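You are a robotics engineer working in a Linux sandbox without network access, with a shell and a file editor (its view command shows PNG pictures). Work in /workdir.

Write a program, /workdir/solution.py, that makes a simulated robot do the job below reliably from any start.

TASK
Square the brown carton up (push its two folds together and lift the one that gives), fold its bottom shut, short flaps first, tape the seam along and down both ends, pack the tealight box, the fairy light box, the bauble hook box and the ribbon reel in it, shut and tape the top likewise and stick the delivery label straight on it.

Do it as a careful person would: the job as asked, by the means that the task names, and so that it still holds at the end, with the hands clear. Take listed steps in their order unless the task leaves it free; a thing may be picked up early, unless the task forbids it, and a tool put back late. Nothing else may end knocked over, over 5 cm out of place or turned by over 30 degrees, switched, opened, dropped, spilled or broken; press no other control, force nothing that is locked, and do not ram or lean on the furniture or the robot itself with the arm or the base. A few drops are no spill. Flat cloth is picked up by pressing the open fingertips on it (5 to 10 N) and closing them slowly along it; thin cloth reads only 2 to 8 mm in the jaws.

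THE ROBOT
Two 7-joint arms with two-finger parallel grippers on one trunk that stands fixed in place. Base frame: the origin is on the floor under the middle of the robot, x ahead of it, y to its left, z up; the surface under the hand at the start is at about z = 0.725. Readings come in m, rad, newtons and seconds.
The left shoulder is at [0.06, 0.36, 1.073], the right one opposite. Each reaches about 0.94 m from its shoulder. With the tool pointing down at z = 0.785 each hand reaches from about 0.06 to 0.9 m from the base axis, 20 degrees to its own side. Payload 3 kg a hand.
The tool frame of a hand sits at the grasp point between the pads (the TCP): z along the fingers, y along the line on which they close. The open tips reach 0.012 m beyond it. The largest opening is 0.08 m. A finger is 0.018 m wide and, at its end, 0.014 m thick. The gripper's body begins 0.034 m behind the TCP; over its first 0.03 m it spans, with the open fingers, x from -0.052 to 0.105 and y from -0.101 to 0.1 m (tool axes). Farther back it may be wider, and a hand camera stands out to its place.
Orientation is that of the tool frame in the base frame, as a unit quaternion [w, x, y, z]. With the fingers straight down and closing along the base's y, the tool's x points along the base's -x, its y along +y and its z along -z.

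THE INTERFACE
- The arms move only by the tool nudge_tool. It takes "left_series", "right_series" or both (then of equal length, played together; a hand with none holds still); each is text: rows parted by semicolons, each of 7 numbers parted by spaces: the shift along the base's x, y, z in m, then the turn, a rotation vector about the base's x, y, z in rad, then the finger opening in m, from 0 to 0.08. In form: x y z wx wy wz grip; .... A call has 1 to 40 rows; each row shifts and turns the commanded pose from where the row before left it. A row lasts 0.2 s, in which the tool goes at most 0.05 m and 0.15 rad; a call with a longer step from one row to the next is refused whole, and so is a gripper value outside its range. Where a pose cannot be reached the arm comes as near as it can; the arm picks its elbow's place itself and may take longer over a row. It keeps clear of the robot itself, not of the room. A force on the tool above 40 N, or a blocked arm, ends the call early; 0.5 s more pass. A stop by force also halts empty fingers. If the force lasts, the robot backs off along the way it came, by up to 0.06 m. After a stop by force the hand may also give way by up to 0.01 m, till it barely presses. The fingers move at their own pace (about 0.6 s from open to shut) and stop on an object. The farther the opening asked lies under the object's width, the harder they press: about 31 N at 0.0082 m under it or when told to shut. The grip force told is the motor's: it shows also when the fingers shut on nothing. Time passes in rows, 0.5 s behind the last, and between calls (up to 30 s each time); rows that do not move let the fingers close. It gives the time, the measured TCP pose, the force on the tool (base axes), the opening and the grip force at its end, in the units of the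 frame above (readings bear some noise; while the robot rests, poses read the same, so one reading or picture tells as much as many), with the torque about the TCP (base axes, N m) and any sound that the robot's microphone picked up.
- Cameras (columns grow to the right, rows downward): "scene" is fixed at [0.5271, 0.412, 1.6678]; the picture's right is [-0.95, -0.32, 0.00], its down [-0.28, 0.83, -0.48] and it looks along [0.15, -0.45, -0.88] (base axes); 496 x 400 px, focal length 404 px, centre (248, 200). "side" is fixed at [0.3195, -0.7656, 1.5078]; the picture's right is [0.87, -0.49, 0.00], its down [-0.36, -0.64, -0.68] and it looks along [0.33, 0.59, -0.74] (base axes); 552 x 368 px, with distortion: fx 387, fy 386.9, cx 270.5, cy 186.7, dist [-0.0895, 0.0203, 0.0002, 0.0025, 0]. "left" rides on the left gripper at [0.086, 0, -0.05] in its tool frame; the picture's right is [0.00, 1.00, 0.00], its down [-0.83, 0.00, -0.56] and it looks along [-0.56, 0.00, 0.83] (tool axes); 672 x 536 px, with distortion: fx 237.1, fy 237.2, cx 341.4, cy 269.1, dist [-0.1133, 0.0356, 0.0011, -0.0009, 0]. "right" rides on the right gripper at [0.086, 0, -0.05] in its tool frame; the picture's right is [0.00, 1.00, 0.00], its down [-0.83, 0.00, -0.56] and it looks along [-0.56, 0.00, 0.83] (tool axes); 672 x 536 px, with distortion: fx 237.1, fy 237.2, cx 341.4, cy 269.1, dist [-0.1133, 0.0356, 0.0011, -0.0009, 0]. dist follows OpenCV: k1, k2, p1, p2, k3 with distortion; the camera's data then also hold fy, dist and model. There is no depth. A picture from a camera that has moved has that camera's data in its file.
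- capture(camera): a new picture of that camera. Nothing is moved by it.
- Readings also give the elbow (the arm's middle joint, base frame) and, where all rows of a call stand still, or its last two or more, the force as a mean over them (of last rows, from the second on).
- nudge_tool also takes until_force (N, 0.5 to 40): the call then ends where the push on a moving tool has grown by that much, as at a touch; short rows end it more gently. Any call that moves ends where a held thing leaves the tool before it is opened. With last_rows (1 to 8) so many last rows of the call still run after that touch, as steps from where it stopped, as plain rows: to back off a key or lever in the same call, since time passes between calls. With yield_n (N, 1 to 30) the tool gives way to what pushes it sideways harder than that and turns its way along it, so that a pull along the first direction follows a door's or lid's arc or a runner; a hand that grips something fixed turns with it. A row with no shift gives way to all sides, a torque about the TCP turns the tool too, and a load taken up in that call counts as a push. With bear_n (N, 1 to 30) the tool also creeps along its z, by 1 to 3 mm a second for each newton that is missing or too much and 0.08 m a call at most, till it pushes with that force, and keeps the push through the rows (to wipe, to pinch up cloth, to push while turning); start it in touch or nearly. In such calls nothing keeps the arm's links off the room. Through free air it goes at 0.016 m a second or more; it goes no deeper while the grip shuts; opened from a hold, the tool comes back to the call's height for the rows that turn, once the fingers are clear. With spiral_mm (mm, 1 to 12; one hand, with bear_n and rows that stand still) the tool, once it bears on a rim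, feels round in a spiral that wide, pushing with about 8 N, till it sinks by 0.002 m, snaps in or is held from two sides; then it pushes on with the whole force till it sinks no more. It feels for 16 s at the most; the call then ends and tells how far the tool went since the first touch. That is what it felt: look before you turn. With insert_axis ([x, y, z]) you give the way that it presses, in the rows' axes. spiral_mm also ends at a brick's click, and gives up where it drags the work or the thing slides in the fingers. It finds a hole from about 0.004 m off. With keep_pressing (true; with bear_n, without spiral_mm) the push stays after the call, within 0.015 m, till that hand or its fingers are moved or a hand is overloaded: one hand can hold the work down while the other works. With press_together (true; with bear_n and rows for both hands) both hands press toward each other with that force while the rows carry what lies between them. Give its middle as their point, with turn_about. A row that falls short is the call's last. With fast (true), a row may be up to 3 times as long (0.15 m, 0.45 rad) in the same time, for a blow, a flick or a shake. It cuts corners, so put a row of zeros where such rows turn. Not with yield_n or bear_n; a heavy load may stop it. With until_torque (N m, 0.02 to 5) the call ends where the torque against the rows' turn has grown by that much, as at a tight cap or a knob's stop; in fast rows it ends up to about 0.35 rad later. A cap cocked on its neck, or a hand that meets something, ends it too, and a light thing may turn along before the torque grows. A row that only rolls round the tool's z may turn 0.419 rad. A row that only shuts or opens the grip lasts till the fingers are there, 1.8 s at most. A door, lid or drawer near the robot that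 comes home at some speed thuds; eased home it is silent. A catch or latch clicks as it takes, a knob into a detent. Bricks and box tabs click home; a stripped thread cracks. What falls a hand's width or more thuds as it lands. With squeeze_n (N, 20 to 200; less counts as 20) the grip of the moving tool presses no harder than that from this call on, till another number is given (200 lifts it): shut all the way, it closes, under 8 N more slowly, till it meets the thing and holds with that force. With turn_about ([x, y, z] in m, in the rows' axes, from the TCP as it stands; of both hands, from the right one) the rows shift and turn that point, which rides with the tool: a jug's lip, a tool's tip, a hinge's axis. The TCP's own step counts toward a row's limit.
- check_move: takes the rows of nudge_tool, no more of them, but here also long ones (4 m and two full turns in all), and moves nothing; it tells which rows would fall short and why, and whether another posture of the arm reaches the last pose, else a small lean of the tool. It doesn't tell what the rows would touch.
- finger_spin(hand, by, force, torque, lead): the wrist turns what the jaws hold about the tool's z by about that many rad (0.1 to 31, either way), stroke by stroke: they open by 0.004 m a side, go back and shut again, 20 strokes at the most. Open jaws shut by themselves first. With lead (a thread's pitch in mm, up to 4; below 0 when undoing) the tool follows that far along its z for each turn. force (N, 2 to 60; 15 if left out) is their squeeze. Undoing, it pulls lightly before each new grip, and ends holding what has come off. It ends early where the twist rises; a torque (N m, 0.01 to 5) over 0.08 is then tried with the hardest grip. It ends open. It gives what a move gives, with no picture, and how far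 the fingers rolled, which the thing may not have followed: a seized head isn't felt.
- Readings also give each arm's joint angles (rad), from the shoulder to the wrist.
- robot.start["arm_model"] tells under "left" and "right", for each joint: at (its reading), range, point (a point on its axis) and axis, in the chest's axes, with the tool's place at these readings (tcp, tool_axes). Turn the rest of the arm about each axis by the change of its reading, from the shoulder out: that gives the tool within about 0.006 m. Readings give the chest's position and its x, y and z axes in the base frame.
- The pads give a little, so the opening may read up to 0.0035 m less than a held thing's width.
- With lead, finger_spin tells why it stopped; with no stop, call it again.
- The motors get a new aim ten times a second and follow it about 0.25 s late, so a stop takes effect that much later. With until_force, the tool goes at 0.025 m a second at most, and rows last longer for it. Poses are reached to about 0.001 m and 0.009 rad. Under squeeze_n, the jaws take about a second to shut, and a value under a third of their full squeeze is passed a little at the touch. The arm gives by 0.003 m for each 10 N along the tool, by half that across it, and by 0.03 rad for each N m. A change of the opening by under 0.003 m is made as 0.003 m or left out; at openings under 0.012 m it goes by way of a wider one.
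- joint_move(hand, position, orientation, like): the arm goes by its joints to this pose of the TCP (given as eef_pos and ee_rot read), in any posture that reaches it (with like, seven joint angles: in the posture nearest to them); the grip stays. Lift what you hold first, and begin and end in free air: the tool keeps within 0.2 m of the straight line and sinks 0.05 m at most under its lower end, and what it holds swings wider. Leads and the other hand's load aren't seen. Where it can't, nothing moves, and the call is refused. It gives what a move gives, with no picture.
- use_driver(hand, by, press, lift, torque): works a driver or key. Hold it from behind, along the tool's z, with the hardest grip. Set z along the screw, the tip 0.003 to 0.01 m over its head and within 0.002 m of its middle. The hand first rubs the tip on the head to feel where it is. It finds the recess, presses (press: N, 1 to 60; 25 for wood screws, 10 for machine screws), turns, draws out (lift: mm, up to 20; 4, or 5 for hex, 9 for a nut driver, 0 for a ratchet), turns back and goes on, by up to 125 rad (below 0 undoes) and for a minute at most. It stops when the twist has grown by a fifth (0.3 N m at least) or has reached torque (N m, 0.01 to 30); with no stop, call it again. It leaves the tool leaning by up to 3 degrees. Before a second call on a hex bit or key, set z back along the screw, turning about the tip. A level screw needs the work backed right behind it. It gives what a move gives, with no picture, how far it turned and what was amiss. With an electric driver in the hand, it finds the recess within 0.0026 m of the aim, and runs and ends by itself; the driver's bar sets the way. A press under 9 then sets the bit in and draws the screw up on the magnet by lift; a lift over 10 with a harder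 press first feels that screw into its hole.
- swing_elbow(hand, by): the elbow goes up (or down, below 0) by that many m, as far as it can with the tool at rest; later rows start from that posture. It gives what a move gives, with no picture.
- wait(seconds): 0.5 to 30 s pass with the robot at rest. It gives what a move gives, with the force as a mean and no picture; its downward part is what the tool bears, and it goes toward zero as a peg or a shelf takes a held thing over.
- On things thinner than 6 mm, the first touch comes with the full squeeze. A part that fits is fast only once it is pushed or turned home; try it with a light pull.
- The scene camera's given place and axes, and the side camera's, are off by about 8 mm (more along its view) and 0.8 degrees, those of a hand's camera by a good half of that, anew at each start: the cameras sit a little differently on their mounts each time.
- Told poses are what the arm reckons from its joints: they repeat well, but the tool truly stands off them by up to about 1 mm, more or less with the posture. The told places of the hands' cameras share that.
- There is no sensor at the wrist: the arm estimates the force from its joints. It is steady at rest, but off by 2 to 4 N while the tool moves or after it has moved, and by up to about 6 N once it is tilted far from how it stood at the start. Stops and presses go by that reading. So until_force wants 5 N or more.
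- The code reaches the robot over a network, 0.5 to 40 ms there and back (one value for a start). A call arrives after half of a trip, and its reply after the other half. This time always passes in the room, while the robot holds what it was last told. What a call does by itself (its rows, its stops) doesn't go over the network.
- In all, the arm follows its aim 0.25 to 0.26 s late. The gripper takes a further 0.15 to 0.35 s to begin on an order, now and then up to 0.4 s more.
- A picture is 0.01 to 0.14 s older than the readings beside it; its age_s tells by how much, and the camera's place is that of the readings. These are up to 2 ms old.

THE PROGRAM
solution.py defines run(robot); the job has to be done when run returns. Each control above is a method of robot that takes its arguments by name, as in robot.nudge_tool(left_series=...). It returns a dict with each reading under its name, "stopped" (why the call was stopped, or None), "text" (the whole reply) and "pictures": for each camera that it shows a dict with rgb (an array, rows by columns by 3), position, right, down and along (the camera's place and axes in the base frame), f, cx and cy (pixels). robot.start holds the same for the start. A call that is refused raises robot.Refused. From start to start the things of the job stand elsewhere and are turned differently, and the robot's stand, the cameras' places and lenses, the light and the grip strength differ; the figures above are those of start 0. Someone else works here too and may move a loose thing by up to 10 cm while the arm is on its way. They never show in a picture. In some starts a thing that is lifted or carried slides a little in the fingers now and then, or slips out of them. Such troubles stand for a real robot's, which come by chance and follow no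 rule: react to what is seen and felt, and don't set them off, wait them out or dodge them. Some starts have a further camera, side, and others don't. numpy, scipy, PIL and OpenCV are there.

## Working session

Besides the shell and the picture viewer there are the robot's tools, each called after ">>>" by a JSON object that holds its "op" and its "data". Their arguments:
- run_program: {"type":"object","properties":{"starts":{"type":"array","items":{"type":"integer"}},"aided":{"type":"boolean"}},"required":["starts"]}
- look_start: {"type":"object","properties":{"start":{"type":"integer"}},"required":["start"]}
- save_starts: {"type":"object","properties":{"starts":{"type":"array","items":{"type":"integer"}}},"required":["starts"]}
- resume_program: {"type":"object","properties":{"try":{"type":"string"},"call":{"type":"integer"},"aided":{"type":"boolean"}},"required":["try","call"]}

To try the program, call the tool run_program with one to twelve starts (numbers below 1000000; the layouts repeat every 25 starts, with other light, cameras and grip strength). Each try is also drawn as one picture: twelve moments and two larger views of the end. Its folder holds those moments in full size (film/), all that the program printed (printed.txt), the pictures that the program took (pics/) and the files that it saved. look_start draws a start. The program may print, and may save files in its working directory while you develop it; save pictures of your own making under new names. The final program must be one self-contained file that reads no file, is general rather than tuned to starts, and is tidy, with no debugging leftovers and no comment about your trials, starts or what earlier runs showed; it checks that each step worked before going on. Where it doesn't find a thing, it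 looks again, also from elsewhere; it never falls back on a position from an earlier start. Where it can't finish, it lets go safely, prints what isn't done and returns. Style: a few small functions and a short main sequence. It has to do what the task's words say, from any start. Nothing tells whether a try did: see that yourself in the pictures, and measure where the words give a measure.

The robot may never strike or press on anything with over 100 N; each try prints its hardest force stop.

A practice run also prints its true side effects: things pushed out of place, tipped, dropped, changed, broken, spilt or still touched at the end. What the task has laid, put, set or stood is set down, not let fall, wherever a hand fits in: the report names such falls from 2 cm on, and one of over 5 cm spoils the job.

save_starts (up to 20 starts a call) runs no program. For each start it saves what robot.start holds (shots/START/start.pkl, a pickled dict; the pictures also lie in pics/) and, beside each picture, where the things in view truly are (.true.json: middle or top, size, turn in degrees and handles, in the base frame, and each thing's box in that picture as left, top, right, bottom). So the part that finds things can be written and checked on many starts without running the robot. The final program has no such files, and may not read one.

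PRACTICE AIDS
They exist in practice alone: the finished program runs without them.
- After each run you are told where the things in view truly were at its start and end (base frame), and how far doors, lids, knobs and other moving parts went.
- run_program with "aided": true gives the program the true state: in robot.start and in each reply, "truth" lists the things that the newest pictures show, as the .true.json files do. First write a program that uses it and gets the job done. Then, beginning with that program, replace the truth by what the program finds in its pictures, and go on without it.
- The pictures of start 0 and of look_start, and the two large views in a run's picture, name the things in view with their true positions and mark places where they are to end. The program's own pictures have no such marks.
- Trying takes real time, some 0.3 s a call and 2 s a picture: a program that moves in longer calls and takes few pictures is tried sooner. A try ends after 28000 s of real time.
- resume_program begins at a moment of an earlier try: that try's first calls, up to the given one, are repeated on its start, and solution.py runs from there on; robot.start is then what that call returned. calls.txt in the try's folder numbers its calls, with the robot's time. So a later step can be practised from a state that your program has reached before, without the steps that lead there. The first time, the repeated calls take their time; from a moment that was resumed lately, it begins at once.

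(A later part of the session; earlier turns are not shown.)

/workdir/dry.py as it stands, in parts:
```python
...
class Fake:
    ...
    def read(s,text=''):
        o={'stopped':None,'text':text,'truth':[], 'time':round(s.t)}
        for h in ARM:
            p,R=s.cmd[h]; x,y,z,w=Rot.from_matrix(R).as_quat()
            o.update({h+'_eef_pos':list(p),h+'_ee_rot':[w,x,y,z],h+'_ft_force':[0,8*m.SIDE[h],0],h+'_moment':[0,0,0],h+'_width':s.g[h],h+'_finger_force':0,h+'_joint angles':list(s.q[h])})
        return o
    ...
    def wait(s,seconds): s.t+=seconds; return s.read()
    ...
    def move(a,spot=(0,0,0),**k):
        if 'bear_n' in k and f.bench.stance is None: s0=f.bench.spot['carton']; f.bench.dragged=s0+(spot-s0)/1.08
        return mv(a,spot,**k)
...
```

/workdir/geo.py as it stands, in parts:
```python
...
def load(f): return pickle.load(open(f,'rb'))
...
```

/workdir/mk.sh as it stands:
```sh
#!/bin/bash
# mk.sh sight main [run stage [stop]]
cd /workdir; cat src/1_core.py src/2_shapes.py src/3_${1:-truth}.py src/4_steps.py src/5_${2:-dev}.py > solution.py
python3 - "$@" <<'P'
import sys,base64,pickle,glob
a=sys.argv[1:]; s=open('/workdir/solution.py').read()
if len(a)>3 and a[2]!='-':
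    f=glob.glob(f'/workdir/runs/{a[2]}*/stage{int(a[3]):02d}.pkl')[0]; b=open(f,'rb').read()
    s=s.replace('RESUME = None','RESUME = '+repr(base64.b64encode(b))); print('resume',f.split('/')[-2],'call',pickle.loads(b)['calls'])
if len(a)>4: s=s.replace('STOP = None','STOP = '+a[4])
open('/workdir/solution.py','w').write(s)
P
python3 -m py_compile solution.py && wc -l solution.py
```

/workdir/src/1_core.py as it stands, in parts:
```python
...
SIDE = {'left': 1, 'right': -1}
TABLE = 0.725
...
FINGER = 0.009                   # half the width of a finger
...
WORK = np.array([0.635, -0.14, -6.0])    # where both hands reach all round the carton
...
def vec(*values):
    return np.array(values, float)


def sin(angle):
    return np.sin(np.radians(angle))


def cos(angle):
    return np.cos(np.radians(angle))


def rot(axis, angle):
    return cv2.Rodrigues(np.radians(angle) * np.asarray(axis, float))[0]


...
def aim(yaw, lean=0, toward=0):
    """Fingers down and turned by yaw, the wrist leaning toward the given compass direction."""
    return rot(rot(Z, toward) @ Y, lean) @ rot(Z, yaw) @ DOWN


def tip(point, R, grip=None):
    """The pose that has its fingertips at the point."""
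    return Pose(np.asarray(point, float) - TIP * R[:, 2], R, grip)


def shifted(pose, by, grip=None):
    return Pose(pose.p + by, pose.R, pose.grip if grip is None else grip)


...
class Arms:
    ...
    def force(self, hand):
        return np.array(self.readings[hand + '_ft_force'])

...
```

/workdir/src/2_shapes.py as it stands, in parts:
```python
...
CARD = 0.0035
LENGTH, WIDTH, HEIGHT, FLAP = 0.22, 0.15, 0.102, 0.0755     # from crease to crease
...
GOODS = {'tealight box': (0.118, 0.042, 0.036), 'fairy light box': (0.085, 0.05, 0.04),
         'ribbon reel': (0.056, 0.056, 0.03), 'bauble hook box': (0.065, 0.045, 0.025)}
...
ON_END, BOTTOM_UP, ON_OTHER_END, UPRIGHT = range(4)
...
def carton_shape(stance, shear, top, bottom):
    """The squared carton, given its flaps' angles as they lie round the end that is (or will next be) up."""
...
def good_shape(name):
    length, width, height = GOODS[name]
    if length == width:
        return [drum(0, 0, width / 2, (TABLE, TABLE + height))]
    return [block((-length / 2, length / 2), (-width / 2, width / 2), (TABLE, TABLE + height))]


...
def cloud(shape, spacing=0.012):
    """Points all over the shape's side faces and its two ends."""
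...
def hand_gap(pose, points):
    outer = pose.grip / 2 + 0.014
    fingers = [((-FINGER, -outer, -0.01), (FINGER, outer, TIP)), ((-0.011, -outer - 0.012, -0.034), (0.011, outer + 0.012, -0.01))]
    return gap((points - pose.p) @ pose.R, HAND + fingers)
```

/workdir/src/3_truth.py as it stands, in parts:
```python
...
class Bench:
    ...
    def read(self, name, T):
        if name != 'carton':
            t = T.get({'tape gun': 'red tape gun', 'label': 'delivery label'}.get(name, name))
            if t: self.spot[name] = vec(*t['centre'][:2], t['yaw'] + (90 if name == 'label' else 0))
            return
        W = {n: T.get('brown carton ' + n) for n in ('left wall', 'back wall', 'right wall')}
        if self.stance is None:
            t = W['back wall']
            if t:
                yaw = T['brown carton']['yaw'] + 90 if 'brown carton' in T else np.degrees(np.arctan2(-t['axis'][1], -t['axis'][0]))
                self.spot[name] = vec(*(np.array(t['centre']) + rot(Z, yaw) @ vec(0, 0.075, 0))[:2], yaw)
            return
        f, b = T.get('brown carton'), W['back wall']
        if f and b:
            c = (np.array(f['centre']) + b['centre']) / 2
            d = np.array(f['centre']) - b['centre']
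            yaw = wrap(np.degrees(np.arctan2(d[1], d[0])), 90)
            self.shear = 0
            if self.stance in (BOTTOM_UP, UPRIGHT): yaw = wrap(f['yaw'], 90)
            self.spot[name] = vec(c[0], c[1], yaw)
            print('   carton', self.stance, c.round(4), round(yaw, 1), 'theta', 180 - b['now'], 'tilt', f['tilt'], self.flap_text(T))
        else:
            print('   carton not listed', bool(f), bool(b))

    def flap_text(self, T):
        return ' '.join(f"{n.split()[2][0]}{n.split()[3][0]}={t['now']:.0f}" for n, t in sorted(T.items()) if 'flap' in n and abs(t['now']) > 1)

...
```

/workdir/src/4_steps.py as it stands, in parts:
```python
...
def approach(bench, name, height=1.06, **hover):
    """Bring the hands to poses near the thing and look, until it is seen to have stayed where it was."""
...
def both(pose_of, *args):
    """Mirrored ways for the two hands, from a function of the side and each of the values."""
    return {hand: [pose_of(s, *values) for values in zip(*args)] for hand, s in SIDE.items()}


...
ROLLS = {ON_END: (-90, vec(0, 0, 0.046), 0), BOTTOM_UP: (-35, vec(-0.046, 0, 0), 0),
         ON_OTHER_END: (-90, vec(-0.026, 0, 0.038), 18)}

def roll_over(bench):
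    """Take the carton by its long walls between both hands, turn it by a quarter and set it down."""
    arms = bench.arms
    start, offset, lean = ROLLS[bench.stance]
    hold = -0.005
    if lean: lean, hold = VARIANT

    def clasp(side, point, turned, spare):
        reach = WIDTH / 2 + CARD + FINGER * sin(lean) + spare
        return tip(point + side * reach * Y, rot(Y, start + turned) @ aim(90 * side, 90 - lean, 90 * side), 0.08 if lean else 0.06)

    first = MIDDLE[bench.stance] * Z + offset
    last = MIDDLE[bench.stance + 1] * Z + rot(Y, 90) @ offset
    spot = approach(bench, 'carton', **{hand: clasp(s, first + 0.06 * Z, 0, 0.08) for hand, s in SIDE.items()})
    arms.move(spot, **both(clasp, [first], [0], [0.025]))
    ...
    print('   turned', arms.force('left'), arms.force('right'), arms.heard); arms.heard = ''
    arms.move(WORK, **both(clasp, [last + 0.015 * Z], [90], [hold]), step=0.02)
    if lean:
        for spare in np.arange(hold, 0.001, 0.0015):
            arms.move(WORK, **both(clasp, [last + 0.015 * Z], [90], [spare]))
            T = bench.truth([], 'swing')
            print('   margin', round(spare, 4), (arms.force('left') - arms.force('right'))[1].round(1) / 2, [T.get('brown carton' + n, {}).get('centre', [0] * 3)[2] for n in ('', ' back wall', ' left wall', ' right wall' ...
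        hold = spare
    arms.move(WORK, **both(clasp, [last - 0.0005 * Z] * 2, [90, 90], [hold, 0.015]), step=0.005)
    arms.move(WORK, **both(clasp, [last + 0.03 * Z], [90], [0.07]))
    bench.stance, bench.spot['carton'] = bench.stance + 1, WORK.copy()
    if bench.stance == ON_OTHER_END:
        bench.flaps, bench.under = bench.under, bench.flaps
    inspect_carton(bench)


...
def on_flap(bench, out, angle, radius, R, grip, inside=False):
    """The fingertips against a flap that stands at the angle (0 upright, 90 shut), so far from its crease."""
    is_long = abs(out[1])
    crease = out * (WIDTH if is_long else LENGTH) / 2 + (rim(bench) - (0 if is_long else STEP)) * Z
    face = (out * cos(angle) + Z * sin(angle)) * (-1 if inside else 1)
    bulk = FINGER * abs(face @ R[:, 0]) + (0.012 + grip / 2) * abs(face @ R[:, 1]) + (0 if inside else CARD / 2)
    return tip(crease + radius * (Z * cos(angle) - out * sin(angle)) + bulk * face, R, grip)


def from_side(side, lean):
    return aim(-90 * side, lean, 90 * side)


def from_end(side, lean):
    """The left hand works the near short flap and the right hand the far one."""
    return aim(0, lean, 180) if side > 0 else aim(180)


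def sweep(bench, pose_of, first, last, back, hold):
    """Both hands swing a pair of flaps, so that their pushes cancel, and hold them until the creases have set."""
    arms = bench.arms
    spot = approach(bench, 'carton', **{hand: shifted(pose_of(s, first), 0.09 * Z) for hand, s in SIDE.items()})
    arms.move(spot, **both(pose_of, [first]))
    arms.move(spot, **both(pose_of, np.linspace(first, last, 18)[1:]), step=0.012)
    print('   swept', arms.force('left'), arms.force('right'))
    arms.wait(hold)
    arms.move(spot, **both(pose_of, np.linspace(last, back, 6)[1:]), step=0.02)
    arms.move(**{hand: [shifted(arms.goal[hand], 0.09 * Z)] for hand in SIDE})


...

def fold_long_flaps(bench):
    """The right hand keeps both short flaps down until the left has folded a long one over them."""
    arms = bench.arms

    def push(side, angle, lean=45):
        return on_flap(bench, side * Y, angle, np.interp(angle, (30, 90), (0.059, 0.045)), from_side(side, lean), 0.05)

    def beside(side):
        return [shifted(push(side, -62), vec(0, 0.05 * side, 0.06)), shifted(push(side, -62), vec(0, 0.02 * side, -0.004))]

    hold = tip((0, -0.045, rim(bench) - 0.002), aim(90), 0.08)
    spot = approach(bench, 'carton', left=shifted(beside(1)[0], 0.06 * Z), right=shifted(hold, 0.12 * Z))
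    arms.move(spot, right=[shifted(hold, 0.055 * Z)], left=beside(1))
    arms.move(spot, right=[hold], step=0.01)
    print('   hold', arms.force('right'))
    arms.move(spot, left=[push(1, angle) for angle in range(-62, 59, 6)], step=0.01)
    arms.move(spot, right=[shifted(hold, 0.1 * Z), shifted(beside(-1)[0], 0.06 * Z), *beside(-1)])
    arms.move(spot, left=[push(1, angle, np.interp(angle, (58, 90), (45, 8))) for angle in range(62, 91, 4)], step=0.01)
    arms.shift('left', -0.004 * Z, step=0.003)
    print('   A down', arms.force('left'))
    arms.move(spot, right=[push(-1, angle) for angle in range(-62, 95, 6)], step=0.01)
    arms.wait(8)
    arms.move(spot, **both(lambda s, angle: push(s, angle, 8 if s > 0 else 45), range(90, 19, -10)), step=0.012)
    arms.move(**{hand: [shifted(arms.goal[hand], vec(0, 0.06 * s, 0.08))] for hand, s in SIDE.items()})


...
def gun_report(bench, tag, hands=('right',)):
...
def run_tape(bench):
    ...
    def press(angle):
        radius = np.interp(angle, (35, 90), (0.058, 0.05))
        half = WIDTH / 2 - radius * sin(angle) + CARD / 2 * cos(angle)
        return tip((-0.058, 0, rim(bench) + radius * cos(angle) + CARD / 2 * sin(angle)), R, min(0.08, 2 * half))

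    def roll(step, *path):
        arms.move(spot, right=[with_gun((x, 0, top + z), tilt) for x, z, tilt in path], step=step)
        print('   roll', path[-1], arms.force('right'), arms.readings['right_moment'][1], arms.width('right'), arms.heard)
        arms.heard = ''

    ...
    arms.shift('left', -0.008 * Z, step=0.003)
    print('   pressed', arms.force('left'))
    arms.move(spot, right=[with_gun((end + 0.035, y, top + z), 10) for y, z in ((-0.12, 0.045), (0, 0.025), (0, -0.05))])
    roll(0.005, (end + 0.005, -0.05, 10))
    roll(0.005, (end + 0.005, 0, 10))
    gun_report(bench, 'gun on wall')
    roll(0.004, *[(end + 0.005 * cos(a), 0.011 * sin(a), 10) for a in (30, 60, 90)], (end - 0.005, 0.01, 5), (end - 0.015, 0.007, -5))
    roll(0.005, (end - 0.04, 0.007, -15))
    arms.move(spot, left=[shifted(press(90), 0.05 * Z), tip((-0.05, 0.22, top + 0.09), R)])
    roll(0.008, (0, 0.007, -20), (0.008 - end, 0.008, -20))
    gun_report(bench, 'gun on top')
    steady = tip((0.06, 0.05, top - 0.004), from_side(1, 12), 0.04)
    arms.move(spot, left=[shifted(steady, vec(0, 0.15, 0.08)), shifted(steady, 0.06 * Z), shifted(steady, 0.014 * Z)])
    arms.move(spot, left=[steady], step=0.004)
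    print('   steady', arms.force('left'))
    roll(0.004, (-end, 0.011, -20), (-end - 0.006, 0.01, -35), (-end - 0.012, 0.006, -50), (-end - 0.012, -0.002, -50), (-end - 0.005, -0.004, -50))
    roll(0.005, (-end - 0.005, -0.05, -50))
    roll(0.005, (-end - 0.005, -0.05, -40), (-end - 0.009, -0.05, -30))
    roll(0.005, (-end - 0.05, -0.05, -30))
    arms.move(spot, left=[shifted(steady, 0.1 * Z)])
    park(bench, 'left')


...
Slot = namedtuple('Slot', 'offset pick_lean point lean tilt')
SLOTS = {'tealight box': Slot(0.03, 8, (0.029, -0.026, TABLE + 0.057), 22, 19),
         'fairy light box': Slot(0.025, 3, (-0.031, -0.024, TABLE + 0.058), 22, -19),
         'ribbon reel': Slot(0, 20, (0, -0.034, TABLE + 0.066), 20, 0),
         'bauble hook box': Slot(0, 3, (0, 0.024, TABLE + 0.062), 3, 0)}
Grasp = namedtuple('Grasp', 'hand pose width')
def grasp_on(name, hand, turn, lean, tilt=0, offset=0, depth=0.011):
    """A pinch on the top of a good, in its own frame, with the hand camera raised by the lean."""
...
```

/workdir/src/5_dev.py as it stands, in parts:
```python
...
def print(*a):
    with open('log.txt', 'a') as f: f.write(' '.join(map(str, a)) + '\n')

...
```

```bash
cd /workdir && for s in 0 1 3 18; do echo "#### $s"; sed -n '/== 10 /,/== 11/p' runs/049_start$s/log.txt | grep -v "carton\|==" | cut -c1-160; done; python3 - <<'P'
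import pickle,glob
for s in (0,1,3,18,5,7):
    for f in sorted(glob.glob(f'runs/049_start{s}/look*gun_*.pkl')):
        d=pickle.load(open(f,'rb')); T=d['truth']
        if any(k in f for k in('staged','on_wall','on_top','back')):
            a,b=T.get('brown carton'),T.get('brown carton back wall')
            print(s,f.split('/')[-1],a and (a['centre'],a['yaw'],a['tilt']),b and b['centre'], [k for k in T if 'tape' in k])
P
```

```text
#### 0
   at gun [0.1 3.  1.7]
   gun gripped 0.022 30.7 centre [-0.0425  0.0184  0.0147] droop 18.3 twist 10.8
   gun lifted 0.022 31.3 centre [-0.0423  0.0185  0.0147] droop 18.3 twist 10.8
   gun staged 0.022 31.5 centre [-0.0421  0.0177  0.0165] droop 18.9 twist 10.8
   pressed [-1.9  0.2 14.5]
   roll (0.11850000000000001, -0.05, 10) [ 7.1 -2.2 -5.1] -0.55 0.022 
   roll (0.11850000000000001, 0, 10) [ 6.2 -1.9 -8.3] -0.45 0.022 heard: rip, rip
   gun on wall 0.022 31.0 centre [-0.0414  0.0173  0.0164] droop 18.7 twist 10.9
   roll (0.0985, 0.007, -5) [ 7.4 -1.3  0.9] -0.89 0.0229 heard: rip
   roll (0.07350000000000001, 0.007, -15) [ 4.4 -1.9  4.3] -0.2 0.0246 
   roll (-0.10550000000000001, 0.008, -20) [ 3.  -1.1  2.1] -0.03 0.0241 heard: rip, rip, rip, rip
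   gun on top 0.0241 31.0 centre [-0.0407  0.0215  0.0146] droop 18.1 twist 16.8
   steady [-2.3  0.2  6. ]
   roll (-0.11850000000000001, -0.004, -50) [-3.7  0.7 -3.8] 1.17 0.0223 heard: rip, rip
   roll (-0.11850000000000001, -0.05, -50) [-1.5  0.7 -3.9] 1.12 0.0223 heard: rip, rip
   roll (-0.1225, -0.05, -30) [-9.3 -0.7  2.7] 1.15 0.0223 heard: snap
   roll (-0.1635, -0.05, -30) [ 2.6  0.2 -5.6] 0.48 0.022 
   gun back 0.022 31.2 centre [-0.042   0.0185  0.0152] droop 18.8 twist 10.9
   gun was [  0.842  -0.392 -12.   ] is [  0.846  -0.389 -12.   ]
#### 1
   at gun [-1.5 -1.1  4.4]
   gun gripped 0.022 22.1 centre [-0.0438  0.018   0.0157] droop 18.6 twist 10.4
   gun lifted 0.022 22.1 centre [-0.0427  0.0174  0.0155] droop 18.8 twist 10.7
   gun staged 0.022 21.7 centre [-0.0424  0.0179  0.0166] droop 18.8 twist 10.6
   pressed [-1.5  1.8 17.1]
   roll (0.11850000000000001, -0.05, 10) [ 5.  -0.9 -6.7] -0.92 0.0224 
   roll (0.11850000000000001, 0, 10) [ 4.  -0.4 -8.4] -0.94 0.0224 
   gun on wall 0.0224 21.9 centre [-0.0429  0.0193  0.0164] droop 18.7 twist 12.7
   roll (0.0985, 0.007, -5) [ 4.4 -0.8 -2.1] -0.99 0.0239 heard: rip
   roll (0.07350000000000001, 0.007, -15) [ 1.8 -1.   1.7] -0.64 0.0255 
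   roll (-0.10550000000000001, 0.008, -20) [ 1.7 -1.2 -0.2] -0.83 0.0251 heard: rip, rip, rip, rip
   gun on top 0.0251 21.8 centre [-0.0409  0.0243  0.0155] droop 18.4 twist 19.1
   steady [-4.9  1.6  8.7]
   roll (-0.11850000000000001, -0.004, -50) [-3.4 -0.6 -5.7] 0.17 0.0224 heard: rip
   roll (-0.11850000000000001, -0.05, -50) [-1.5 -0.9 -5.8] 0.06 0.0224 
   roll (-0.1225, -0.05, -30) [-8.9 -0.2 -0.2] 0.3 0.0232 heard: snap
   roll (-0.1635, -0.05, -30) [ 2.5 -1.4 -6.8] -0.23 0.0228 
   gun back 0.022 21.9 centre [-0.0447  0.0182  0.017 ] droop 19.3 twist 10.8
   gun was [ 0.758 -0.41   9.   ] is [ 0.761 -0.406  9.   ]
#### 3
   at gun [-1.3 -1.5  3.1]
   gun gripped 0.0218 35.3 centre [-0.0417  0.0172  0.0139] droop 18.4 twist 10.1
   gun lifted 0.0218 35.0 centre [-0.0419  0.0168  0.0146] droop 18.2 twist 10.1
   gun staged 0.0218 35.3 centre [-0.0416  0.0179  0.0143] droop 18.3 twist 10.6
   pressed [-2.9  1.  17. ]
   roll (0.11850000000000001, -0.05, 10) [ 7.9 -2.2 -4.2] -0.87 0.0221 
   roll (0.11850000000000001, 0, 10) [ 6.9 -4.4 -3.4] -0.6 0.0221 heard: rip, rip
   gun on wall 0.0221 34.7 centre [-0.0411  0.0175  0.0141] droop 18.1 twist 11.0
   roll (0.0985, 0.007, -5) [11.1 -1.7  4.4] -1.02 0.0227 heard: rip
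   roll (0.07350000000000001, 0.007, -15) [ 5.9 -2.4  6.1] -0.22 0.0237 
   roll (-0.10550000000000001, 0.008, -20) [ 5.1 -2.5  4.5] -0.3 0.0231 heard: rip, rip, rip, rip
   gun on top 0.0231 34.4 centre [-0.0407  0.0207  0.0142] droop 18.4 twist 14.9
   steady [-1.9  1.2 10. ]
   roll (-0.11850000000000001, -0.004, -50) [-3.  -1.4 -2.8] 1.16 0.0221 heard: rip, rip
   roll (-0.11850000000000001, -0.05, -50) [-2.  -1.8 -3.9] 1.1 0.0221 heard: rip
   roll (-0.1225, -0.05, -30) [-7.5 -2.2  2.3] 1.1 0.0221 heard: snap
   roll (-0.1635, -0.05, -30) [ 4.5 -3.2 -2.4] 0.37 0.0221 
   gun back 0.0218 34.7 centre [-0.0413  0.0168  0.0148] droop 18.7 twist 10.5
   gun was [ 0.725 -0.383  5.   ] is [ 0.726 -0.38   5.   ]
#### 18
   at gun [-0.8 -0.3  3.2]
   gun gripped 0.0218 43.2 centre [-0.0409  0.0176  0.0141] droop 18.5 twist 10.2
   gun lifted 0.0218 43.0 centre [-0.0411  0.0171  0.0143] droop 18.0 twist 10.2
   gun staged 0.0218 43.4 centre [-0.0412  0.0174  0.0146] droop 18.7 twist 10.6
   pressed [-1.6  0.4 16.5]
   roll (0.11850000000000001, -0.05, 10) [ 4.7 -0.6 -4.6] -0.8 0.0218 
   roll (0.11850000000000001, 0, 10) [ 3.8 -0.6 -4.6] -0.82 0.0218 heard: rip, rip
   gun on wall 0.0218 43.2 centre [-0.0415  0.0174  0.0139] droop 17.9 twist 10.8
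   roll (0.0985, 0.007, -5) [ 8.8 -0.8  4.7] -1.21 0.0221 heard: rip
   roll (0.07350000000000001, 0.007, -15) [1.7 0.4 8.2] -0.33 0.0227 heard: rip
   roll (-0.10550000000000001, 0.008, -20) [ 1.3 -0.4  6.3] -0.39 0.0226 heard: rip, rip, rip, rip
   gun on top 0.0226 43.2 centre [-0.0407  0.0191  0.0141] droop 18.5 twist 13.4
   steady [-1.8  2.9 10. ]
   roll (-0.11850000000000001, -0.004, -50) [-6.1 -0.5 -4.1] 1.22 0.0218 heard: rip, rip
   roll (-0.11850000000000001, -0.05, -50) [-5.3  0.  -4.2] 1.03 0.0218 heard: rip
   roll (-0.1225, -0.05, -30) [-11.    0.4   1.8] 1.11 0.0218 heard: snap
   roll (-0.1635, -0.05, -30) [ 0.6 -0.1 -4.4] 0.28 0.0218 
   gun back 0.0218 43.2 centre [-0.0402  0.0171  0.014 ] droop 18.6 twist 10.1
   gun was [ 0.725 -0.483  5.   ] is [ 0.725 -0.48   5.   ]
0 look022_gun_staged.pkl ([0.646, -0.062, 0.851], 174.0, 90) [0.627, -0.214, 0.851] ['red tape gun']
0 look023_gun_on_wall.pkl ([0.645, -0.063, 0.851], 174.0, 90) [0.627, -0.215, 0.851] ['red tape gun']
0 look024_gun_on_top.pkl ([0.645, -0.062, 0.851], 174.0, 90) [0.627, -0.215, 0.851] ['red tape gun']
0 look025_gun_back.pkl ([0.646, -0.063, 0.851], 176.0, 90) [0.633, -0.216, 0.851] ['red tape gun']
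1 look022_gun_staged.pkl ([0.643, -0.063, 0.851], 174.0, 90) [0.622, -0.215, 0.851] ['red tape gun']
1 look023_gun_on_wall.pkl ([0.644, -0.063, 0.851], 174.0, 90) [0.622, -0.215, 0.851] ['red tape gun']
1 look024_gun_on_top.pkl ([0.644, -0.062, 0.851], 174.0, 90) [0.622, -0.214, 0.851] ['red tape gun']
1 look025_gun_back.pkl ([0.645, -0.062, 0.851], 175.0, 90) [0.625, -0.215, 0.851] ['red tape gun']
3 look022_gun_staged.pkl ([0.643, -0.061, 0.851], 174.0, 90) [0.625, -0.213, 0.851] ['red tape gun']
3 look023_gun_on_wall.pkl ([0.642, -0.061, 0.851], 173.0, 90) [0.625, -0.213, 0.851] ['red tape gun']
3 look024_gun_on_top.pkl ([0.642, -0.059, 0.851], 173.0, 90) [0.625, -0.212, 0.851] ['red tape gun']
3 look025_gun_back.pkl ([0.643, -0.061, 0.851], 176.0, 90) [0.631, -0.214, 0.851] ['red tape gun']
18 look019_gun_staged.pkl ([0.637, -0.061, 0.851], 174.0, 90) [0.617, -0.214, 0.851] ['red tape gun']
18 look020_gun_on_wall.pkl ([0.636, -0.06, 0.851], 173.0, 90) [0.616, -0.212, 0.851] ['red tape gun']
18 look021_gun_on_top.pkl ([0.636, -0.059, 0.851], 173.0, 90) [0.616, -0.211, 0.851] ['red tape gun']
18 look022_gun_back.pkl ([0.637, -0.061, 0.851], 176.0, 90) [0.625, -0.215, 0.851] ['red tape gun']
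5 look025_gun_staged.pkl ([0.646, -0.058, 0.851], 174.0, 90) [0.626, -0.21, 0.851] ['red tape gun']
5 look026_gun_on_wall.pkl ([0.646, -0.058, 0.851], 174.0, 90) [0.625, -0.21, 0.851] ['red tape gun']
5 look027_gun_on_top.pkl ([0.617, -0.056, 0.866], 173.0, 91) [0.597, -0.209, 0.861] ['red tape gun']
5 look028_gun_back.pkl ([0.089, -0.435, 0.155], 28.0, 180) None ['red tape gun']
7 look022_gun_staged.pkl ([0.644, -0.064, 0.851], 175.0, 90) [0.63, -0.217, 0.851] ['red tape gun']
7 look023_gun_on_wall.pkl ([0.644, -0.065, 0.852], 175.0, 90) [0.63, -0.218, 0.851] ['red tape gun']
7 look024_gun_on_top.pkl ([0.635, -0.064, 0.857], 175.0, 90) [0.621, -0.217, 0.856] ['red tape gun']
7 look025_gun_back.pkl ([0.197, -0.127, 0.106], 13.0, 105) None ['red tape gun']
```

View /workdir/runs/049_start7/film/06_275s.png

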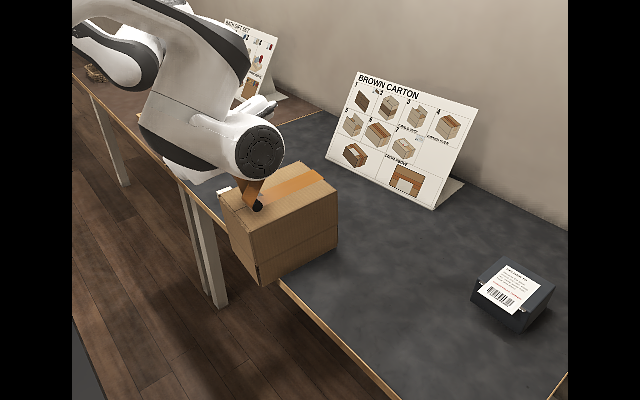

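```bash
cd /workdir
cat dry.py; cat > /tmp/slot.py <<'P'
import sys; sys.path.insert(0,'/workdir')
exec(open('/workdir/src/1_core.py').read()+open('/workdir/src/2_shapes.py').read()+open('/workdir/src/4_steps.py').read())
pts=cloud(carton_shape(UPRIGHT,0,[-46,-46,-52,-52],[90]*4),0.004)
def ev(name,slot):
    g=grasp_on(name,'left',0,slot.pick_lean,offset=slot.offset)
    pose=tip(slot.point, rot(Y,-slot.tilt)@aim(90,slot.lean,90), g.width+.014)
    c=cloud(good_shape(name),.01); c=((c-g.pose.p)@g.pose.R)@pose.R.T+pose.p
    gaps=[hand_gap(shifted(pose,h*Z),pts) for h in (0,.02,.04,.08)]
    lo=c[np.argmin(c[:,2])]
    print(name,slot,'\n   gaps',np.round(gaps,4),'low',(lo-[0,0,TABLE+.007]).round(4),'x',c[:,0].min().round(3),c[:,0].max().round(3),'y',c[:,1].min().round(3),c[:,1].max().round(3),'cz',round(c[:,2].mean()-TABLE-.007-GOODS[name][2]/2,4))
for n,s in SLOTS.items(): ev(n,s)
print()
ev('tealight box',Slot(0.03, 8, (0.024, -0.026, TABLE + 0.056), 22, 16))
ev('fairy light box',Slot(0.025, 3, (-0.027, -0.024, TABLE + 0.058), 22, -16))
ev('ribbon reel',Slot(0, 20, (0, -0.038, TABLE + 0.066), 20, 0))
ev('bauble hook box',Slot(0.009, 3, (0, 0.025, TABLE + 0.062), 3, 0))
P
python3 /tmp/slot.py
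```

```text
"""dry.py start... : plays solution.py kinematically with the true start layout"""
import sys, json, glob, pickle, os, numpy as np, importlib.util, traceback
from kin import *
sp=importlib.util.spec_from_file_location('sol','/workdir/solution.py'); m=importlib.util.module_from_spec(sp); sp.loader.exec_module(m)
def segd(a,b,c,d):
    t=np.linspace(0,1,7)[:,None]; P=a+t*(b-a); Q=c+t*(d-c)
    return np.linalg.norm(P[:,None]-Q[None],axis=2).min()
HP=None
def hand_pts():
    global HP
    if HP is None: HP=m.cloud([m.block(*zip(lo,hi)) for lo,hi in m.HAND],0.02)
    return HP
def where():
    return '/'.join(f'{f.name}:{f.lineno}' for f in traceback.extract_stack() if f.filename.endswith('solution.py') and f.name not in('move','shift','stage','run','grip','travel'))
class Fake:
    Refused=Exception
    def __init__(s,n):
        S=pickle.load(open(f'/workdir/shots/{n}/start.pkl','rb'))
        s.q={h:np.array(S[h+'_joint angles']) for h in ARM}; s.cmd={h:ARM[h].fk(s.q[h]) for h in ARM}; s.g={h:0.08 for h in ARM}; s.n=0; s.t=0; s.start=s.read(); s.bench=None; s.width=None
    def read(s,text=''):
        o={'stopped':None,'text':text,'truth':[], 'time':round(s.t)}
        for h in ARM:
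            p,R=s.cmd[h]; x,y,z,w=Rot.from_matrix(R).as_quat()
            o.update({h+'_eef_pos':list(p),h+'_ee_rot':[w,x,y,z],h+'_ft_force':[0,8*m.SIDE[h],0],h+'_moment':[0,0,0],h+'_width':s.g[h],h+'_finger_force':0,h+'_joint angles':list(s.q[h])})
        return o
    def rows(s,k): return {h:[np.array(r.split(),float) for r in k[h+'_series'].split(';')] for h in ARM if h+'_series' in k}
    def nudge_tool(s,**k):
        s.n+=1; rows=s.rows(k); worst={}; near=(9,); low=(9,); hit=(9,)
        n=len(next(iter(rows.values()))); s.t+=n*.2+.5
        assert n<=40
        b=s.bench; others={nm:m.at(sp,m.cloud(b.shape(nm),0.02)) for nm,sp in b.spot.items() if nm!='carton'} if b else {}
        for i in range(n):
            for h in rows:
                v=rows[h][i]; assert np.linalg.norm(v[:3])<=.05 and np.linalg.norm(v[3:6])<=.15,(v,where())
                p,R=s.cmd[h]; p=p+v[:3]*(0.4 if 'until_force' in k else 1); R=Rot.from_rotvec(v[3:6]).as_matrix()@R; s.cmd[h]=(p,R); s.g[h]=v[6]
                s.q[h],e=ARM[h].ik(p,R,s.q[h])
                if e>worst.get(h,(0.001,))[0]: worst[h]=(e,p.round(3),s.q[h].round(2))
            if i%3==0 or i==n-1:
                J={h:ARM[h].fk(s.q[h],True)[2] for h in ARM}
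                W={h:hand_pts()@s.cmd[h][1].T+s.cmd[h][0] for h in ARM}
                d=m.gap((W['left']-s.cmd['right'][0])@s.cmd['right'][1],m.HAND)
                L={h:[J[h][3],J[h][5],J[h][6],s.cmd[h][0]-0.13*s.cmd[h][1][:,2]] for h in ARM}
                d2=min(segd(a,b_,c,e_) for a,b_ in zip(L['left'],L['left'][1:]) for c,e_ in zip(L['right'],L['right'][1:]))-0.13
                near=min(near,(round(min(d,d2),3),round(d,3),round(d2,3)))
                for h in rows:
                    low=min(low,(round(W[h][:,2].min()-.725,3),h))
                    for nm,P in others.items(): hit=min(hit,(round(m.gap((P-s.cmd[h][0])@s.cmd[h][1],m.HAND),3),h,nm))
        for h,w in worst.items(): print(f'!! {where()} {h} short {w[0]:.3f} at',*w[1:])
        if near[0]<0.03: print('!! arms near',near,where())
        if low[0]<0.012: print('!! low',low,where())
        if hit[0]<0.008: print('!! hit',hit,where())
        return s.read()
    def check_move(s,**k):
        for h,rows in s.rows(k).items():
            p,R=s.cmd[h]; way=[]
            for v in rows: p=p+v[:3]; R=Rot.from_rotvec(v[3:6]).as_matrix()@R; way.append((p,R))
            q,w=follow(h,way,s.q[h].copy(),False)
            if w>0.001: return {'text':'short'}
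        return {'text':'every row is in reach'}
    def joint_move(s,hand,position,orientation,like):
        s.q[hand],e=ARM[hand].ik(*s.cmd[hand],np.array(like,float)); return s.read()
    def wait(s,seconds): s.t+=seconds; return s.read()
def layout(n):
    T={}
    for f in glob.glob(f'/workdir/shots/{n}/pics/*.true.json'):
        for t in json.load(open(f))['things']: T[t['name']]=t
    return T
os.makedirs('/tmp/fk',exist_ok=True); os.chdir('/tmp/fk')
def go(n,quiet):
    f=Fake(n); T=layout(n); V=m.vec
    def survey(b):
        f.bench=b
        c=T['brown carton']; yaw=c['yaw']+90
        b.spot['carton']=V(*(np.array(c['centre'])+m.rot(Z,yaw)@V(0,-.075,0))[:2],yaw)
        for nm in m.GOODS: b.spot[nm]=V(*T[nm]['centre'][:2],T[nm]['yaw'])
        g=T.get('red tape gun',{'centre':[.74,c['centre'][1]-.36],'yaw':5}); b.spot['tape gun']=V(*g['centre'][:2],g['yaw'])
        l=T['delivery label']; b.spot['label']=V(*l['centre'][:2],l['yaw']+90)
    def look(b,name,*h,**k):
        if name=='carton' and b.stance is None and getattr(b,'dragged',None) is not None: b.spot[name]=b.dragged
        return b.spot[name]
    mv=m.Arms.move0=getattr(m.Arms,'move0',m.Arms.move)
    def move(a,spot=(0,0,0),**k):
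        if 'bear_n' in k and f.bench.stance is None: s0=f.bench.spot['carton']; f.bench.dragged=s0+(spot-s0)/1.08
        return mv(a,spot,**k)
    m.Arms.move=move
    m.Bench.survey=survey; m.Bench.look=look; m.Bench.truth=lambda b,*a:{}; m.Bench.T={}
    pk=m.pick0=getattr(m,'pick0',m.pick)
    def pick(b,name,g):
        m.Arms.width=lambda a,h:g.width; pk(b,name,g)
    m.pick=pick
    m.print=(lambda *a,**k: print(*a) if str(a[0]).startswith(('   bring','   drag','TROUBLE')) else None) if quiet else print
    try: m.run(f)
    except m.Trouble as e: print('TROUBLE',e)
    print('start',n,'done',f.n,'calls',round(f.t),'s')
if __name__=='__main__':
    for n in sys.argv[1:]: go(int(n),len(sys.argv)>2)
tealight box Slot(offset=0.03, pick_lean=8, point=(0.029, -0.026, 0.782), lean=22, tilt=19) 
   gaps [0.0062 0.0219 0.0285 0.0465] low [ 0.0241  0.0543 -0.0001] x 0.003 0.064 y -0.06 0.063 cz 0.0187
fairy light box Slot(offset=0.025, pick_lean=3, point=(-0.031, -0.024, 0.783), lean=22, tilt=-19) 
   gaps [0.0083 0.0239 0.0307 0.0481] low [-0.0234  0.0299 -0.0037] x -0.071 -0.002 y -0.05 0.044 cz 0.0153
ribbon reel Slot(offset=0, pick_lean=20, point=(0, -0.034, 0.7909999999999999), lean=20, tilt=0) 
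   gaps [0.0084 0.0209 0.0329 0.0551] low [-0.    -0.062  0.04 ] x -0.028 0.028 y -0.062 -0.006 cz 0.04
bauble hook box Slot(offset=0, pick_lean=3, point=(0, 0.024, 0.7869999999999999), lean=3, tilt=0) 
   gaps [0.0066 0.0224 0.0377 0.0563] low [ 0.022 -0.008  0.041] x -0.023 0.023 y -0.008 0.056 cz 0.041

tealight box Slot(offset=0.03, pick_lean=8, point=(0.024, -0.026, 0.781), lean=22, tilt=16) 
   gaps [0.0071 0.0202 0.0257 0.0471] low [ 0.0164  0.0543 -0.0008] x -0.001 0.057 y -0.06 0.063 cz 0.0175
fairy light box Slot(offset=0.025, pick_lean=3, point=(-0.027, -0.024, 0.783), lean=22, tilt=-16) 
   gaps [0.0097 0.0236 0.0291 0.0493] low [-0.0165  0.0299 -0.0032] x -0.065 0.001 y -0.05 0.044 cz 0.015
ribbon reel Slot(offset=0, pick_lean=20, point=(0, -0.038, 0.7909999999999999), lean=20, tilt=0) 
   gaps [0.0084 0.0209 0.029  0.0526] low [-0.    -0.066  0.04 ] x -0.028 0.028 y -0.066 -0.01 cz 0.04
bauble hook box Slot(offset=0.009, pick_lean=3, point=(0, 0.025, 0.7869999999999999), lean=3, tilt=0) 
   gaps [0.006  0.0218 0.0371 0.0556] low [0.022 0.002 0.041] x -0.023 0.023 y 0.002 0.066 cz 0.041
```

```bash
cd /workdir && python3 - <<'P'
import re
f='src/4_steps.py'; s=open(f).read()
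def rep(a,b):
    global s
    assert s.count(a)==1,(s.count(a),a); s=s.replace(a,b)
rep("vec(-0.026, 0, 0.038), 18)}","vec(-0.026, 0, 0.038), 12)}")
rep("""    hold = -0.005
    if lean: lean, hold = VARIANT
""","""    hold = -0.008 if lean else -0.006
""")
rep(s[s.index("    if lean:\n        for spare"):s.index("    arms.move(WORK, **both(clasp, [last - 0.0005")],"")
rep("""    bulk = FINGER * abs(face @ R[:, 0]) + (0.012 + grip / 2) * abs(face @ R[:, 1]) + (0 if inside else CARD / 2)
    return tip(crease + radius * (Z * cos(angle) - out * sin(angle)) + bulk * face, R, grip)
""","""    along = Z * cos(angle) - out * sin(angle)
    bulk = FINGER * abs(face @ R[:, 0]) + (0.012 + grip / 2) * abs(face @ R[:, 1])
    if not inside:
        overhang = max(0, face @ R[:, 2]) / max(0.3, -along @ R[:, 2]) if angle < 0 else 0
        bulk += CARD / 2 + (FLAP - radius) * overhang
    return tip(crease + radius * along + bulk * face, R, grip)
""")
rep("""def from_end(side, lean):
    \"\"\"The left hand works the near short flap and the right hand the far one.\"\"\"
    return aim(0, lean, 180) if side > 0 else aim(180)
""","""def from_end(side, angle=0):
    \"\"\"The left hand works the near short flap and the right hand the far one, leaning back where that is far out.\"\"\"
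    return aim(0, 33, 180) if side > 0 else aim(180, np.interp(angle, (-60, -15), (12, 0)), 180)
""")
rep(s[s.index("def sweep("):s.index("def fold_long_flaps")],'''def sweep(bench, pose_of, first, last, back, hold, wide=0):
    """Both hands swing a pair of flaps, so that their pushes cancel, and hold them until the creases have set."""
    arms = bench.arms
    start = {hand: shifted(pose_of(s, first), -s * wide * X) for hand, s in SIDE.items()}
    spot = approach(bench, 'carton', **{hand: shifted(pose, 0.1 * Z) for hand, pose in start.items()})
    arms.move(spot, **{hand: [pose] for hand, pose in start.items()}, step=0.03)
    arms.move(spot, **both(pose_of, np.linspace(first, last, 18)), step=0.012)
    print('   swept', arms.force('left'), arms.force('right'))
    arms.wait(hold)
    arms.move(spot, **both(pose_of, np.linspace(last, back, 6)[1:]), step=0.02)
    arms.move(**{hand: [shifted(arms.goal[hand], vec(0, y * s, 0.09)) for y in (0, 0.09)] for hand, s in SIDE.items()})


def spread_long_flaps(bench):
    def push(side, angle):
        return on_flap(bench, side * Y, angle, np.interp(angle, (-100, -60, 0), (0.047, 0.051, 0.066)), from_side(side, np.interp(angle, (-35, 9), (14, 23))), 0.04, True)
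    sweep(bench, push, 9, -100, -35, 3)


def spread_short_flaps(bench):
    def push(side, angle):
        R = aim(0, np.interp(angle, (-50, 0), (22, 33)), 180) if side > 0 else from_end(side)
        return on_flap(bench, -side * X, angle, np.interp(angle, (-85, 0), (0.05, 0.066)), R, 0, True)
    sweep(bench, push, 12, -85, -25, 5)


def fold_short_flaps(bench, first):
    def push(side, angle):
        return on_flap(bench, -side * X, angle, np.interp(angle, (20, 115), (0.058, 0.045)), from_end(side, angle), 0)
    sweep(bench, push, first, 108, 35, 15, 0.025 if first < -20 else 0)


''')
rep(s[s.index("    arms.move(spot, left=[shifted(press(90), 0.05 * Z), tip((-0.05, 0.22"):s.index("    roll(0.004, (-end, 0.011, -20)")],'''    steady = tip((0.05, 0.054, top - 0.002), from_side(1, 25), 0.04)
    arms.move(spot, left=[shifted(press(90), 0.05 * Z), tip((-0.05, 0.22, top + 0.09), R), shifted(steady, vec(0, 0.15, 0.08)),
                          shifted(steady, 0.06 * Z), shifted(steady, 0.014 * Z)])
    arms.move(spot, left=[steady], step=0.004)
    print('   steady', arms.force('left'))
    roll(0.008, (0, 0.007, -20), (0.008 - end, 0.008, -20))
    gun_report(bench, 'gun on top')
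''')
rep("Slot(0.03, 8, (0.029, -0.026, TABLE + 0.057), 22, 19)","Slot(0.03, 8, (0.024, -0.026, TABLE + 0.055), 22, 16)")
rep("Slot(0.025, 3, (-0.031, -0.024, TABLE + 0.058), 22, -19)","Slot(0.025, 3, (-0.027, -0.024, TABLE + 0.056), 22, -16)")
rep("(0, -0.034, TABLE + 0.066)","(0.002, -0.037, TABLE + 0.066)")
rep("Slot(0, 3, (0, 0.024, TABLE + 0.062), 3, 0)","Slot(0.008, 3, (0.002, 0.025, TABLE + 0.062), 3, 0)")
open(f,'w').write(s)
f='src/3_truth.py'; s=open(f).read()
rep("""            self.spot[name] = vec(c[0], c[1], yaw)
""","""            self.spot[name] = vec(c[0], c[1], yaw)
            if self.stance == UPRIGHT:
                for k, names in ((0, ('left', 'right')), (2, ('front', 'back'))):
                    now = [t['now'] for n, t in T.items() if 'top flap' in n and n.split()[2] in names]
                    if now: self.flaps[k:k + 2] = np.mean(now)
                self.under[:] = 90
""")
open(f,'w').write(s)
f='src/5_dev.py'; s=open(f).read()
s=re.sub(r"    global VARIANT.*\n","",s)
open(f,'w').write(s)
P
python3 -c "
import pickle;d=pickle.load(open('runs/049_start18/look050_carton.pkl','rb')) if 0 else pickle.load(open(sorted(__import__('glob').glob('runs/049_start18/look*'))[-1],'rb'))
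for k,v in d['truth'].items(): print(k,{a:b for a,b in v.items() if a not in('name','box')})"
./mk.sh truth dev && python3 dry.py 18 0 q 2>&1 | head -60
```

```text
brown carton {'centre': [0.622, -0.071, 0.777], 'size': [0.22, 0.101, 0.004], 'yaw': 1.0, 'tilt': 90, 'foot_top_z': [0.727, 0.828]}
tealight box {'centre': [0.665, -0.15, 0.75], 'size': [0.118, 0.042, 0.036], 'yaw': 90.0, 'tilt': 0, 'foot_top_z': [0.732, 0.768]}
brown carton inside {'top': [0.624, -0.148, 0.733], 'size': [0.208, 0.138], 'yaw': 1.0}
fairy light box {'centre': [0.589, -0.155, 0.752], 'size': [0.085, 0.05, 0.04], 'yaw': 96.0, 'tilt': 8, 'foot_top_z': [0.728, 0.776]}
bauble hook box {'centre': [0.629, -0.129, 0.781], 'size': [0.065, 0.045, 0.025], 'yaw': 92.0, 'tilt': 2, 'foot_top_z': [0.768, 0.795]}
ribbon reel {'centre': [0.638, -0.191, 0.784], 'size': [0.056, 0.056, 0.03], 'yaw': -50.0, 'tilt': 2, 'foot_top_z': [0.768, 0.8]}
delivery label {'centre': [0.801, -0.645, 0.8], 'size': [0.076, 0.114, 0.0], 'yaw': -90.0, 'tilt': 0, 'foot_top_z': [0.799, 0.801]}
brown carton right top flap {'centre': [0.765, -0.144, 0.849], 'handles': [[0.787, -0.144, 0.869]], 'moves': 'turns', 'axis': [0.03, -1.0, 0.0], 'pivot': [0.736, -0.145, 0.824], 'now': -48.4, 'shut_open': [90.0, 0.0]}
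brown carton left top flap {'centre': [0.483, -0.151, 0.849], 'handles': [[0.46, -0.152, 0.868]], 'moves': 'turns', 'axis': [-0.03, 1.0, 0.0], 'pivot': [0.512, -0.15, 0.824], 'now': -50.1, 'shut_open': [90.0, 0.0]}
brown carton right wall {'centre': [0.736, -0.145, 0.777], 'moves': 'turns', 'axis': [0.0, 0.0, -1.0], 'pivot': [0.732, -0.07, 0.777], 'now': 89.7, 'shut_open': [90.0, 0.0]}
brown carton left wall {'centre': [0.512, -0.15, 0.777], 'moves': 'turns', 'axis': [0.0, 0.0, -1.0], 'pivot': [0.516, -0.225, 0.777], 'now': 89.7, 'shut_open': [90.0, 0.0]}
brown carton right bottom flap {'centre': [0.698, -0.146, 0.73], 'handles': [[0.667, -0.123, 0.73]], 'moves': 'turns', 'axis': [-0.03, 1.0, 0.0], 'pivot': [0.736, -0.145, 0.731], 'now': 89.7, 'shut_open': [90.0, 0.0]}
brown carton left bottom flap {'centre': [0.551, -0.149, 0.73], 'handles': [[0.581, -0.173, 0.73]], 'moves': 'turns', 'axis': [0.03, -1.0, 0.0], 'pivot': [0.512, -0.15, 0.731], 'now': 89.7, 'shut_open': [90.0, 0.0]}
brown carton back top flap {'centre': [0.627, -0.255, 0.851], 'handles': [[0.627, -0.279, 0.868]], 'moves': 'turns', 'axis': [-1.0, -0.02, 0.0], 'pivot': [0.626, -0.225, 0.828], 'now': -53.6, 'shut_open': [90.0, 0.0]}
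brown carton front top flap {'centre': [0.621, -0.039, 0.849], 'handles': [[0.621, -0.014, 0.865]], 'moves': 'turns', 'axis': [1.0, 0.02, 0.0], 'pivot': [0.622, -0.071, 0.828], 'now': -56.6, 'shut_open': [90.0, 0.0]}
brown carton back wall {'centre': [0.626, -0.225, 0.777], 'moves': 'turns', 'axis': [0.0, 0.0, -1.0], 'pivot': [0.736, -0.22, 0.777], 'now': 90.3, 'shut_open': [90.0, 0.0]}
981 solution.py
   drag goal [ 0.64 -0.14  4.  ] room 0.035 got [ 0.642 -0.142  3.889]
!! arms near (np.float64(0.026), np.float64(0.026), np.float64(0.027)) shut_flaps:638/fold_long_flaps:624/f:952
!! arms near (np.float64(0.029), np.float64(0.029), np.float64(0.03)) shut_flaps:638/fold_long_flaps:625/f:952
!! arms near (np.float64(0.022), np.float64(0.022), np.float64(0.026)) shut_flaps:638/fold_long_flaps:629/f:952
!! arms near (np.float64(0.022), np.float64(0.022), np.float64(0.027)) shut_flaps:638/fold_long_flaps:631/f:952
!! hit (np.float64(0.007), 'right', 'tape gun') tape:734/take_gun:651/f:952
!! hit (np.float64(-0.003), 'right', 'tape gun') tape:734/take_gun:652/f:952
!! hit (np.float64(-0.003), 'right', 'tape gun') tape:734/take_gun:654/f:952
!! hit (np.float64(0.007), 'right', 'tape gun') tape:734/take_gun:656/f:952
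!! arms near (np.float64(-0.003), np.float64(-0.003), np.float64(0.061)) tape:735/run_tape:717/roll:701/f:952
!! arms near (np.float64(-0.006), np.float64(-0.006), np.float64(0.049)) tape:735/run_tape:719/f:952
!! hit (np.float64(-0.002), 'right', 'tape gun') tape:736/put_gun_back:677/f:952
!! hit (np.float64(-0.002), 'right', 'tape gun') tape:736/put_gun_back:678/f:952
!! arms near (np.float64(0.026), np.float64(0.026), np.float64(0.027)) shut_flaps:638/fold_long_flaps:624/f:952
!! arms near (np.float64(0.029), np.float64(0.029), np.float64(0.03)) shut_flaps:638/fold_long_flaps:625/f:952
!! arms near (np.float64(0.022), np.float64(0.022), np.float64(0.026)) shut_flaps:638/fold_long_flaps:629/f:952
!! arms near (np.float64(0.022), np.float64(0.022), np.float64(0.027)) shut_flaps:638/fold_long_flaps:631/f:952
!! hit (np.float64(0.007), 'right', 'tape gun') tape:734/take_gun:651/f:952
!! hit (np.float64(-0.003), 'right', 'tape gun') tape:734/take_gun:652/f:952
!! hit (np.float64(-0.003), 'right', 'tape gun') tape:734/take_gun:654/f:952
!! hit (np.float64(0.007), 'right', 'tape gun') tape:734/take_gun:656/f:952
!! arms near (np.float64(-0.003), np.float64(-0.003), np.float64(0.061)) tape:735/run_tape:717/roll:701/f:952
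!! arms near (np.float64(-0.006), np.float64(-0.006), np.float64(0.049)) tape:735/run_tape:719/f:952
!! hit (np.float64(-0.002), 'right', 'tape gun') tape:736/put_gun_back:677/f:952
!! hit (np.float64(-0.002), 'right', 'tape gun') tape:736/put_gun_back:678/f:952
!! arms near (np.float64(0.007), np.float64(0.007), np.float64(0.067)) stick_label:924/f:952
!! arms near (np.float64(0.006), np.float64(0.006), np.float64(0.068)) stick_label:925/f:952
!! arms near (np.float64(0.018), np.float64(0.018), np.float64(0.07)) stick_label:927/f:952
!! arms near (np.float64(0.023), np.float64(0.023), np.float64(0.074)) stick_label:928/f:952
start 18 done 235 calls 686 s
   drag goal [ 0.64 -0.12  0.  ] room 0.016 got [ 0.642 -0.12   0.5  ]
   bring bauble hook box left [   9.  -44.    0. -169.] [  0.79   0.37 -79.  ]
!! bring_near:864/park:392/f:952 left short 0.198 at [0.58  0.28  1.092] [ 1.36  0.32 -1.55  2.28 -2.07 -0.55  2.05]
!! hit (np.float64(0.006), 'right', 'label') roll_over:540/f:952
!! arms near (np.float64(0.026), np.float64(0.026), np.float64(0.027)) shut_flaps:638/fold_long_flaps:624/f:952
!! arms near (np.float64(0.029), np.float64(0.029), np.float64(0.03)) shut_flaps:638/fold_long_flaps:625/f:952
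!! arms near (np.float64(0.022), np.float64(0.022), np.float64(0.026)) shut_flaps:638/fold_long_flaps:629/f:952
!! arms near (np.float64(0.022), np.float64(0.022), np.float64(0.027)) shut_flaps:638/fold_long_flaps:631/f:952
!! hit (np.float64(0.007), 'right', 'tape gun') tape:734/take_gun:651/f:952
!! hit (np.float64(-0.003), 'right', 'tape gun') tape:734/take_gun:652/f:952
!! hit (np.float64(-0.003), 'right', 'tape gun') tape:734/take_gun:654/f:952
!! hit (np.float64(0.007), 'right', 'tape gun') tape:734/take_gun:656/f:952
!! arms near (np.float64(-0.003), np.float64(-0.003), np.float64(0.061)) tape:735/run_tape:717/roll:701/f:952
!! arms near (np.float64(-0.006), np.float64(-0.006), np.float64(0.049)) tape:735/run_tape:719/f:952
!! hit (np.float64(-0.002), 'right', 'tape gun') tape:736/put_gun_back:677/f:952
!! hit (np.float64(-0.002), 'right', 'tape gun') tape:736/put_gun_back:678/f:952
!! arms near (np.float64(0.026), np.float64(0.026), np.float64(0.027)) shut_flaps:638/fold_long_flaps:624/f:952
!! arms near (np.float64(0.029), np.float64(0.029), np.float64(0.03)) shut_flaps:638/fold_long_flaps:625/f:952
!! arms near (np.float64(0.022), np.float64(0.022), np.float64(0.026)) shut_flaps:638/fold_long_flaps:629/f:952
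!! arms near (np.float64(0.022), np.float64(0.022), np.float64(0.027)) shut_flaps:638/fold_long_flaps:631/f:952
!! hit (np.float64(0.007), 'right', 'tape gun') tape:734/take_gun:651/f:952
!! hit (np.float64(-0.003), 'right', 'tape gun') tape:734/take_gun:652/f:952
!! hit (np.float64(-0.003), 'right', 'tape gun') tape:734/take_gun:654/f:952
!! hit (np.float64(0.007), 'right', 'tape gun') tape:734/take_gun:656/f:952
!! arms near (np.float64(-0.003), np.float64(-0.003), np.float64(0.061)) tape:735/run_tape:717/roll:701/f:952
!! arms near (np.float64(-0.006), np.float64(-0.006), np.float64(0.049)) tape:735/run_tape:719/f:952
!! hit (np.float64(-0.002), 'right', 'tape gun') tape:736/put_gun_back:677/f:952
!! hit (np.float64(-0.002), 'right', 'tape gun') tape:736/put_gun_back:678/f:952
!! arms near (np.float64(0.008), np.float64(0.008), np.float64(0.068)) stick_label:924/f:952
!! arms near (np.float64(0.01), np.float64(0.01), np.float64(0.069)) stick_label:925/f:952
```

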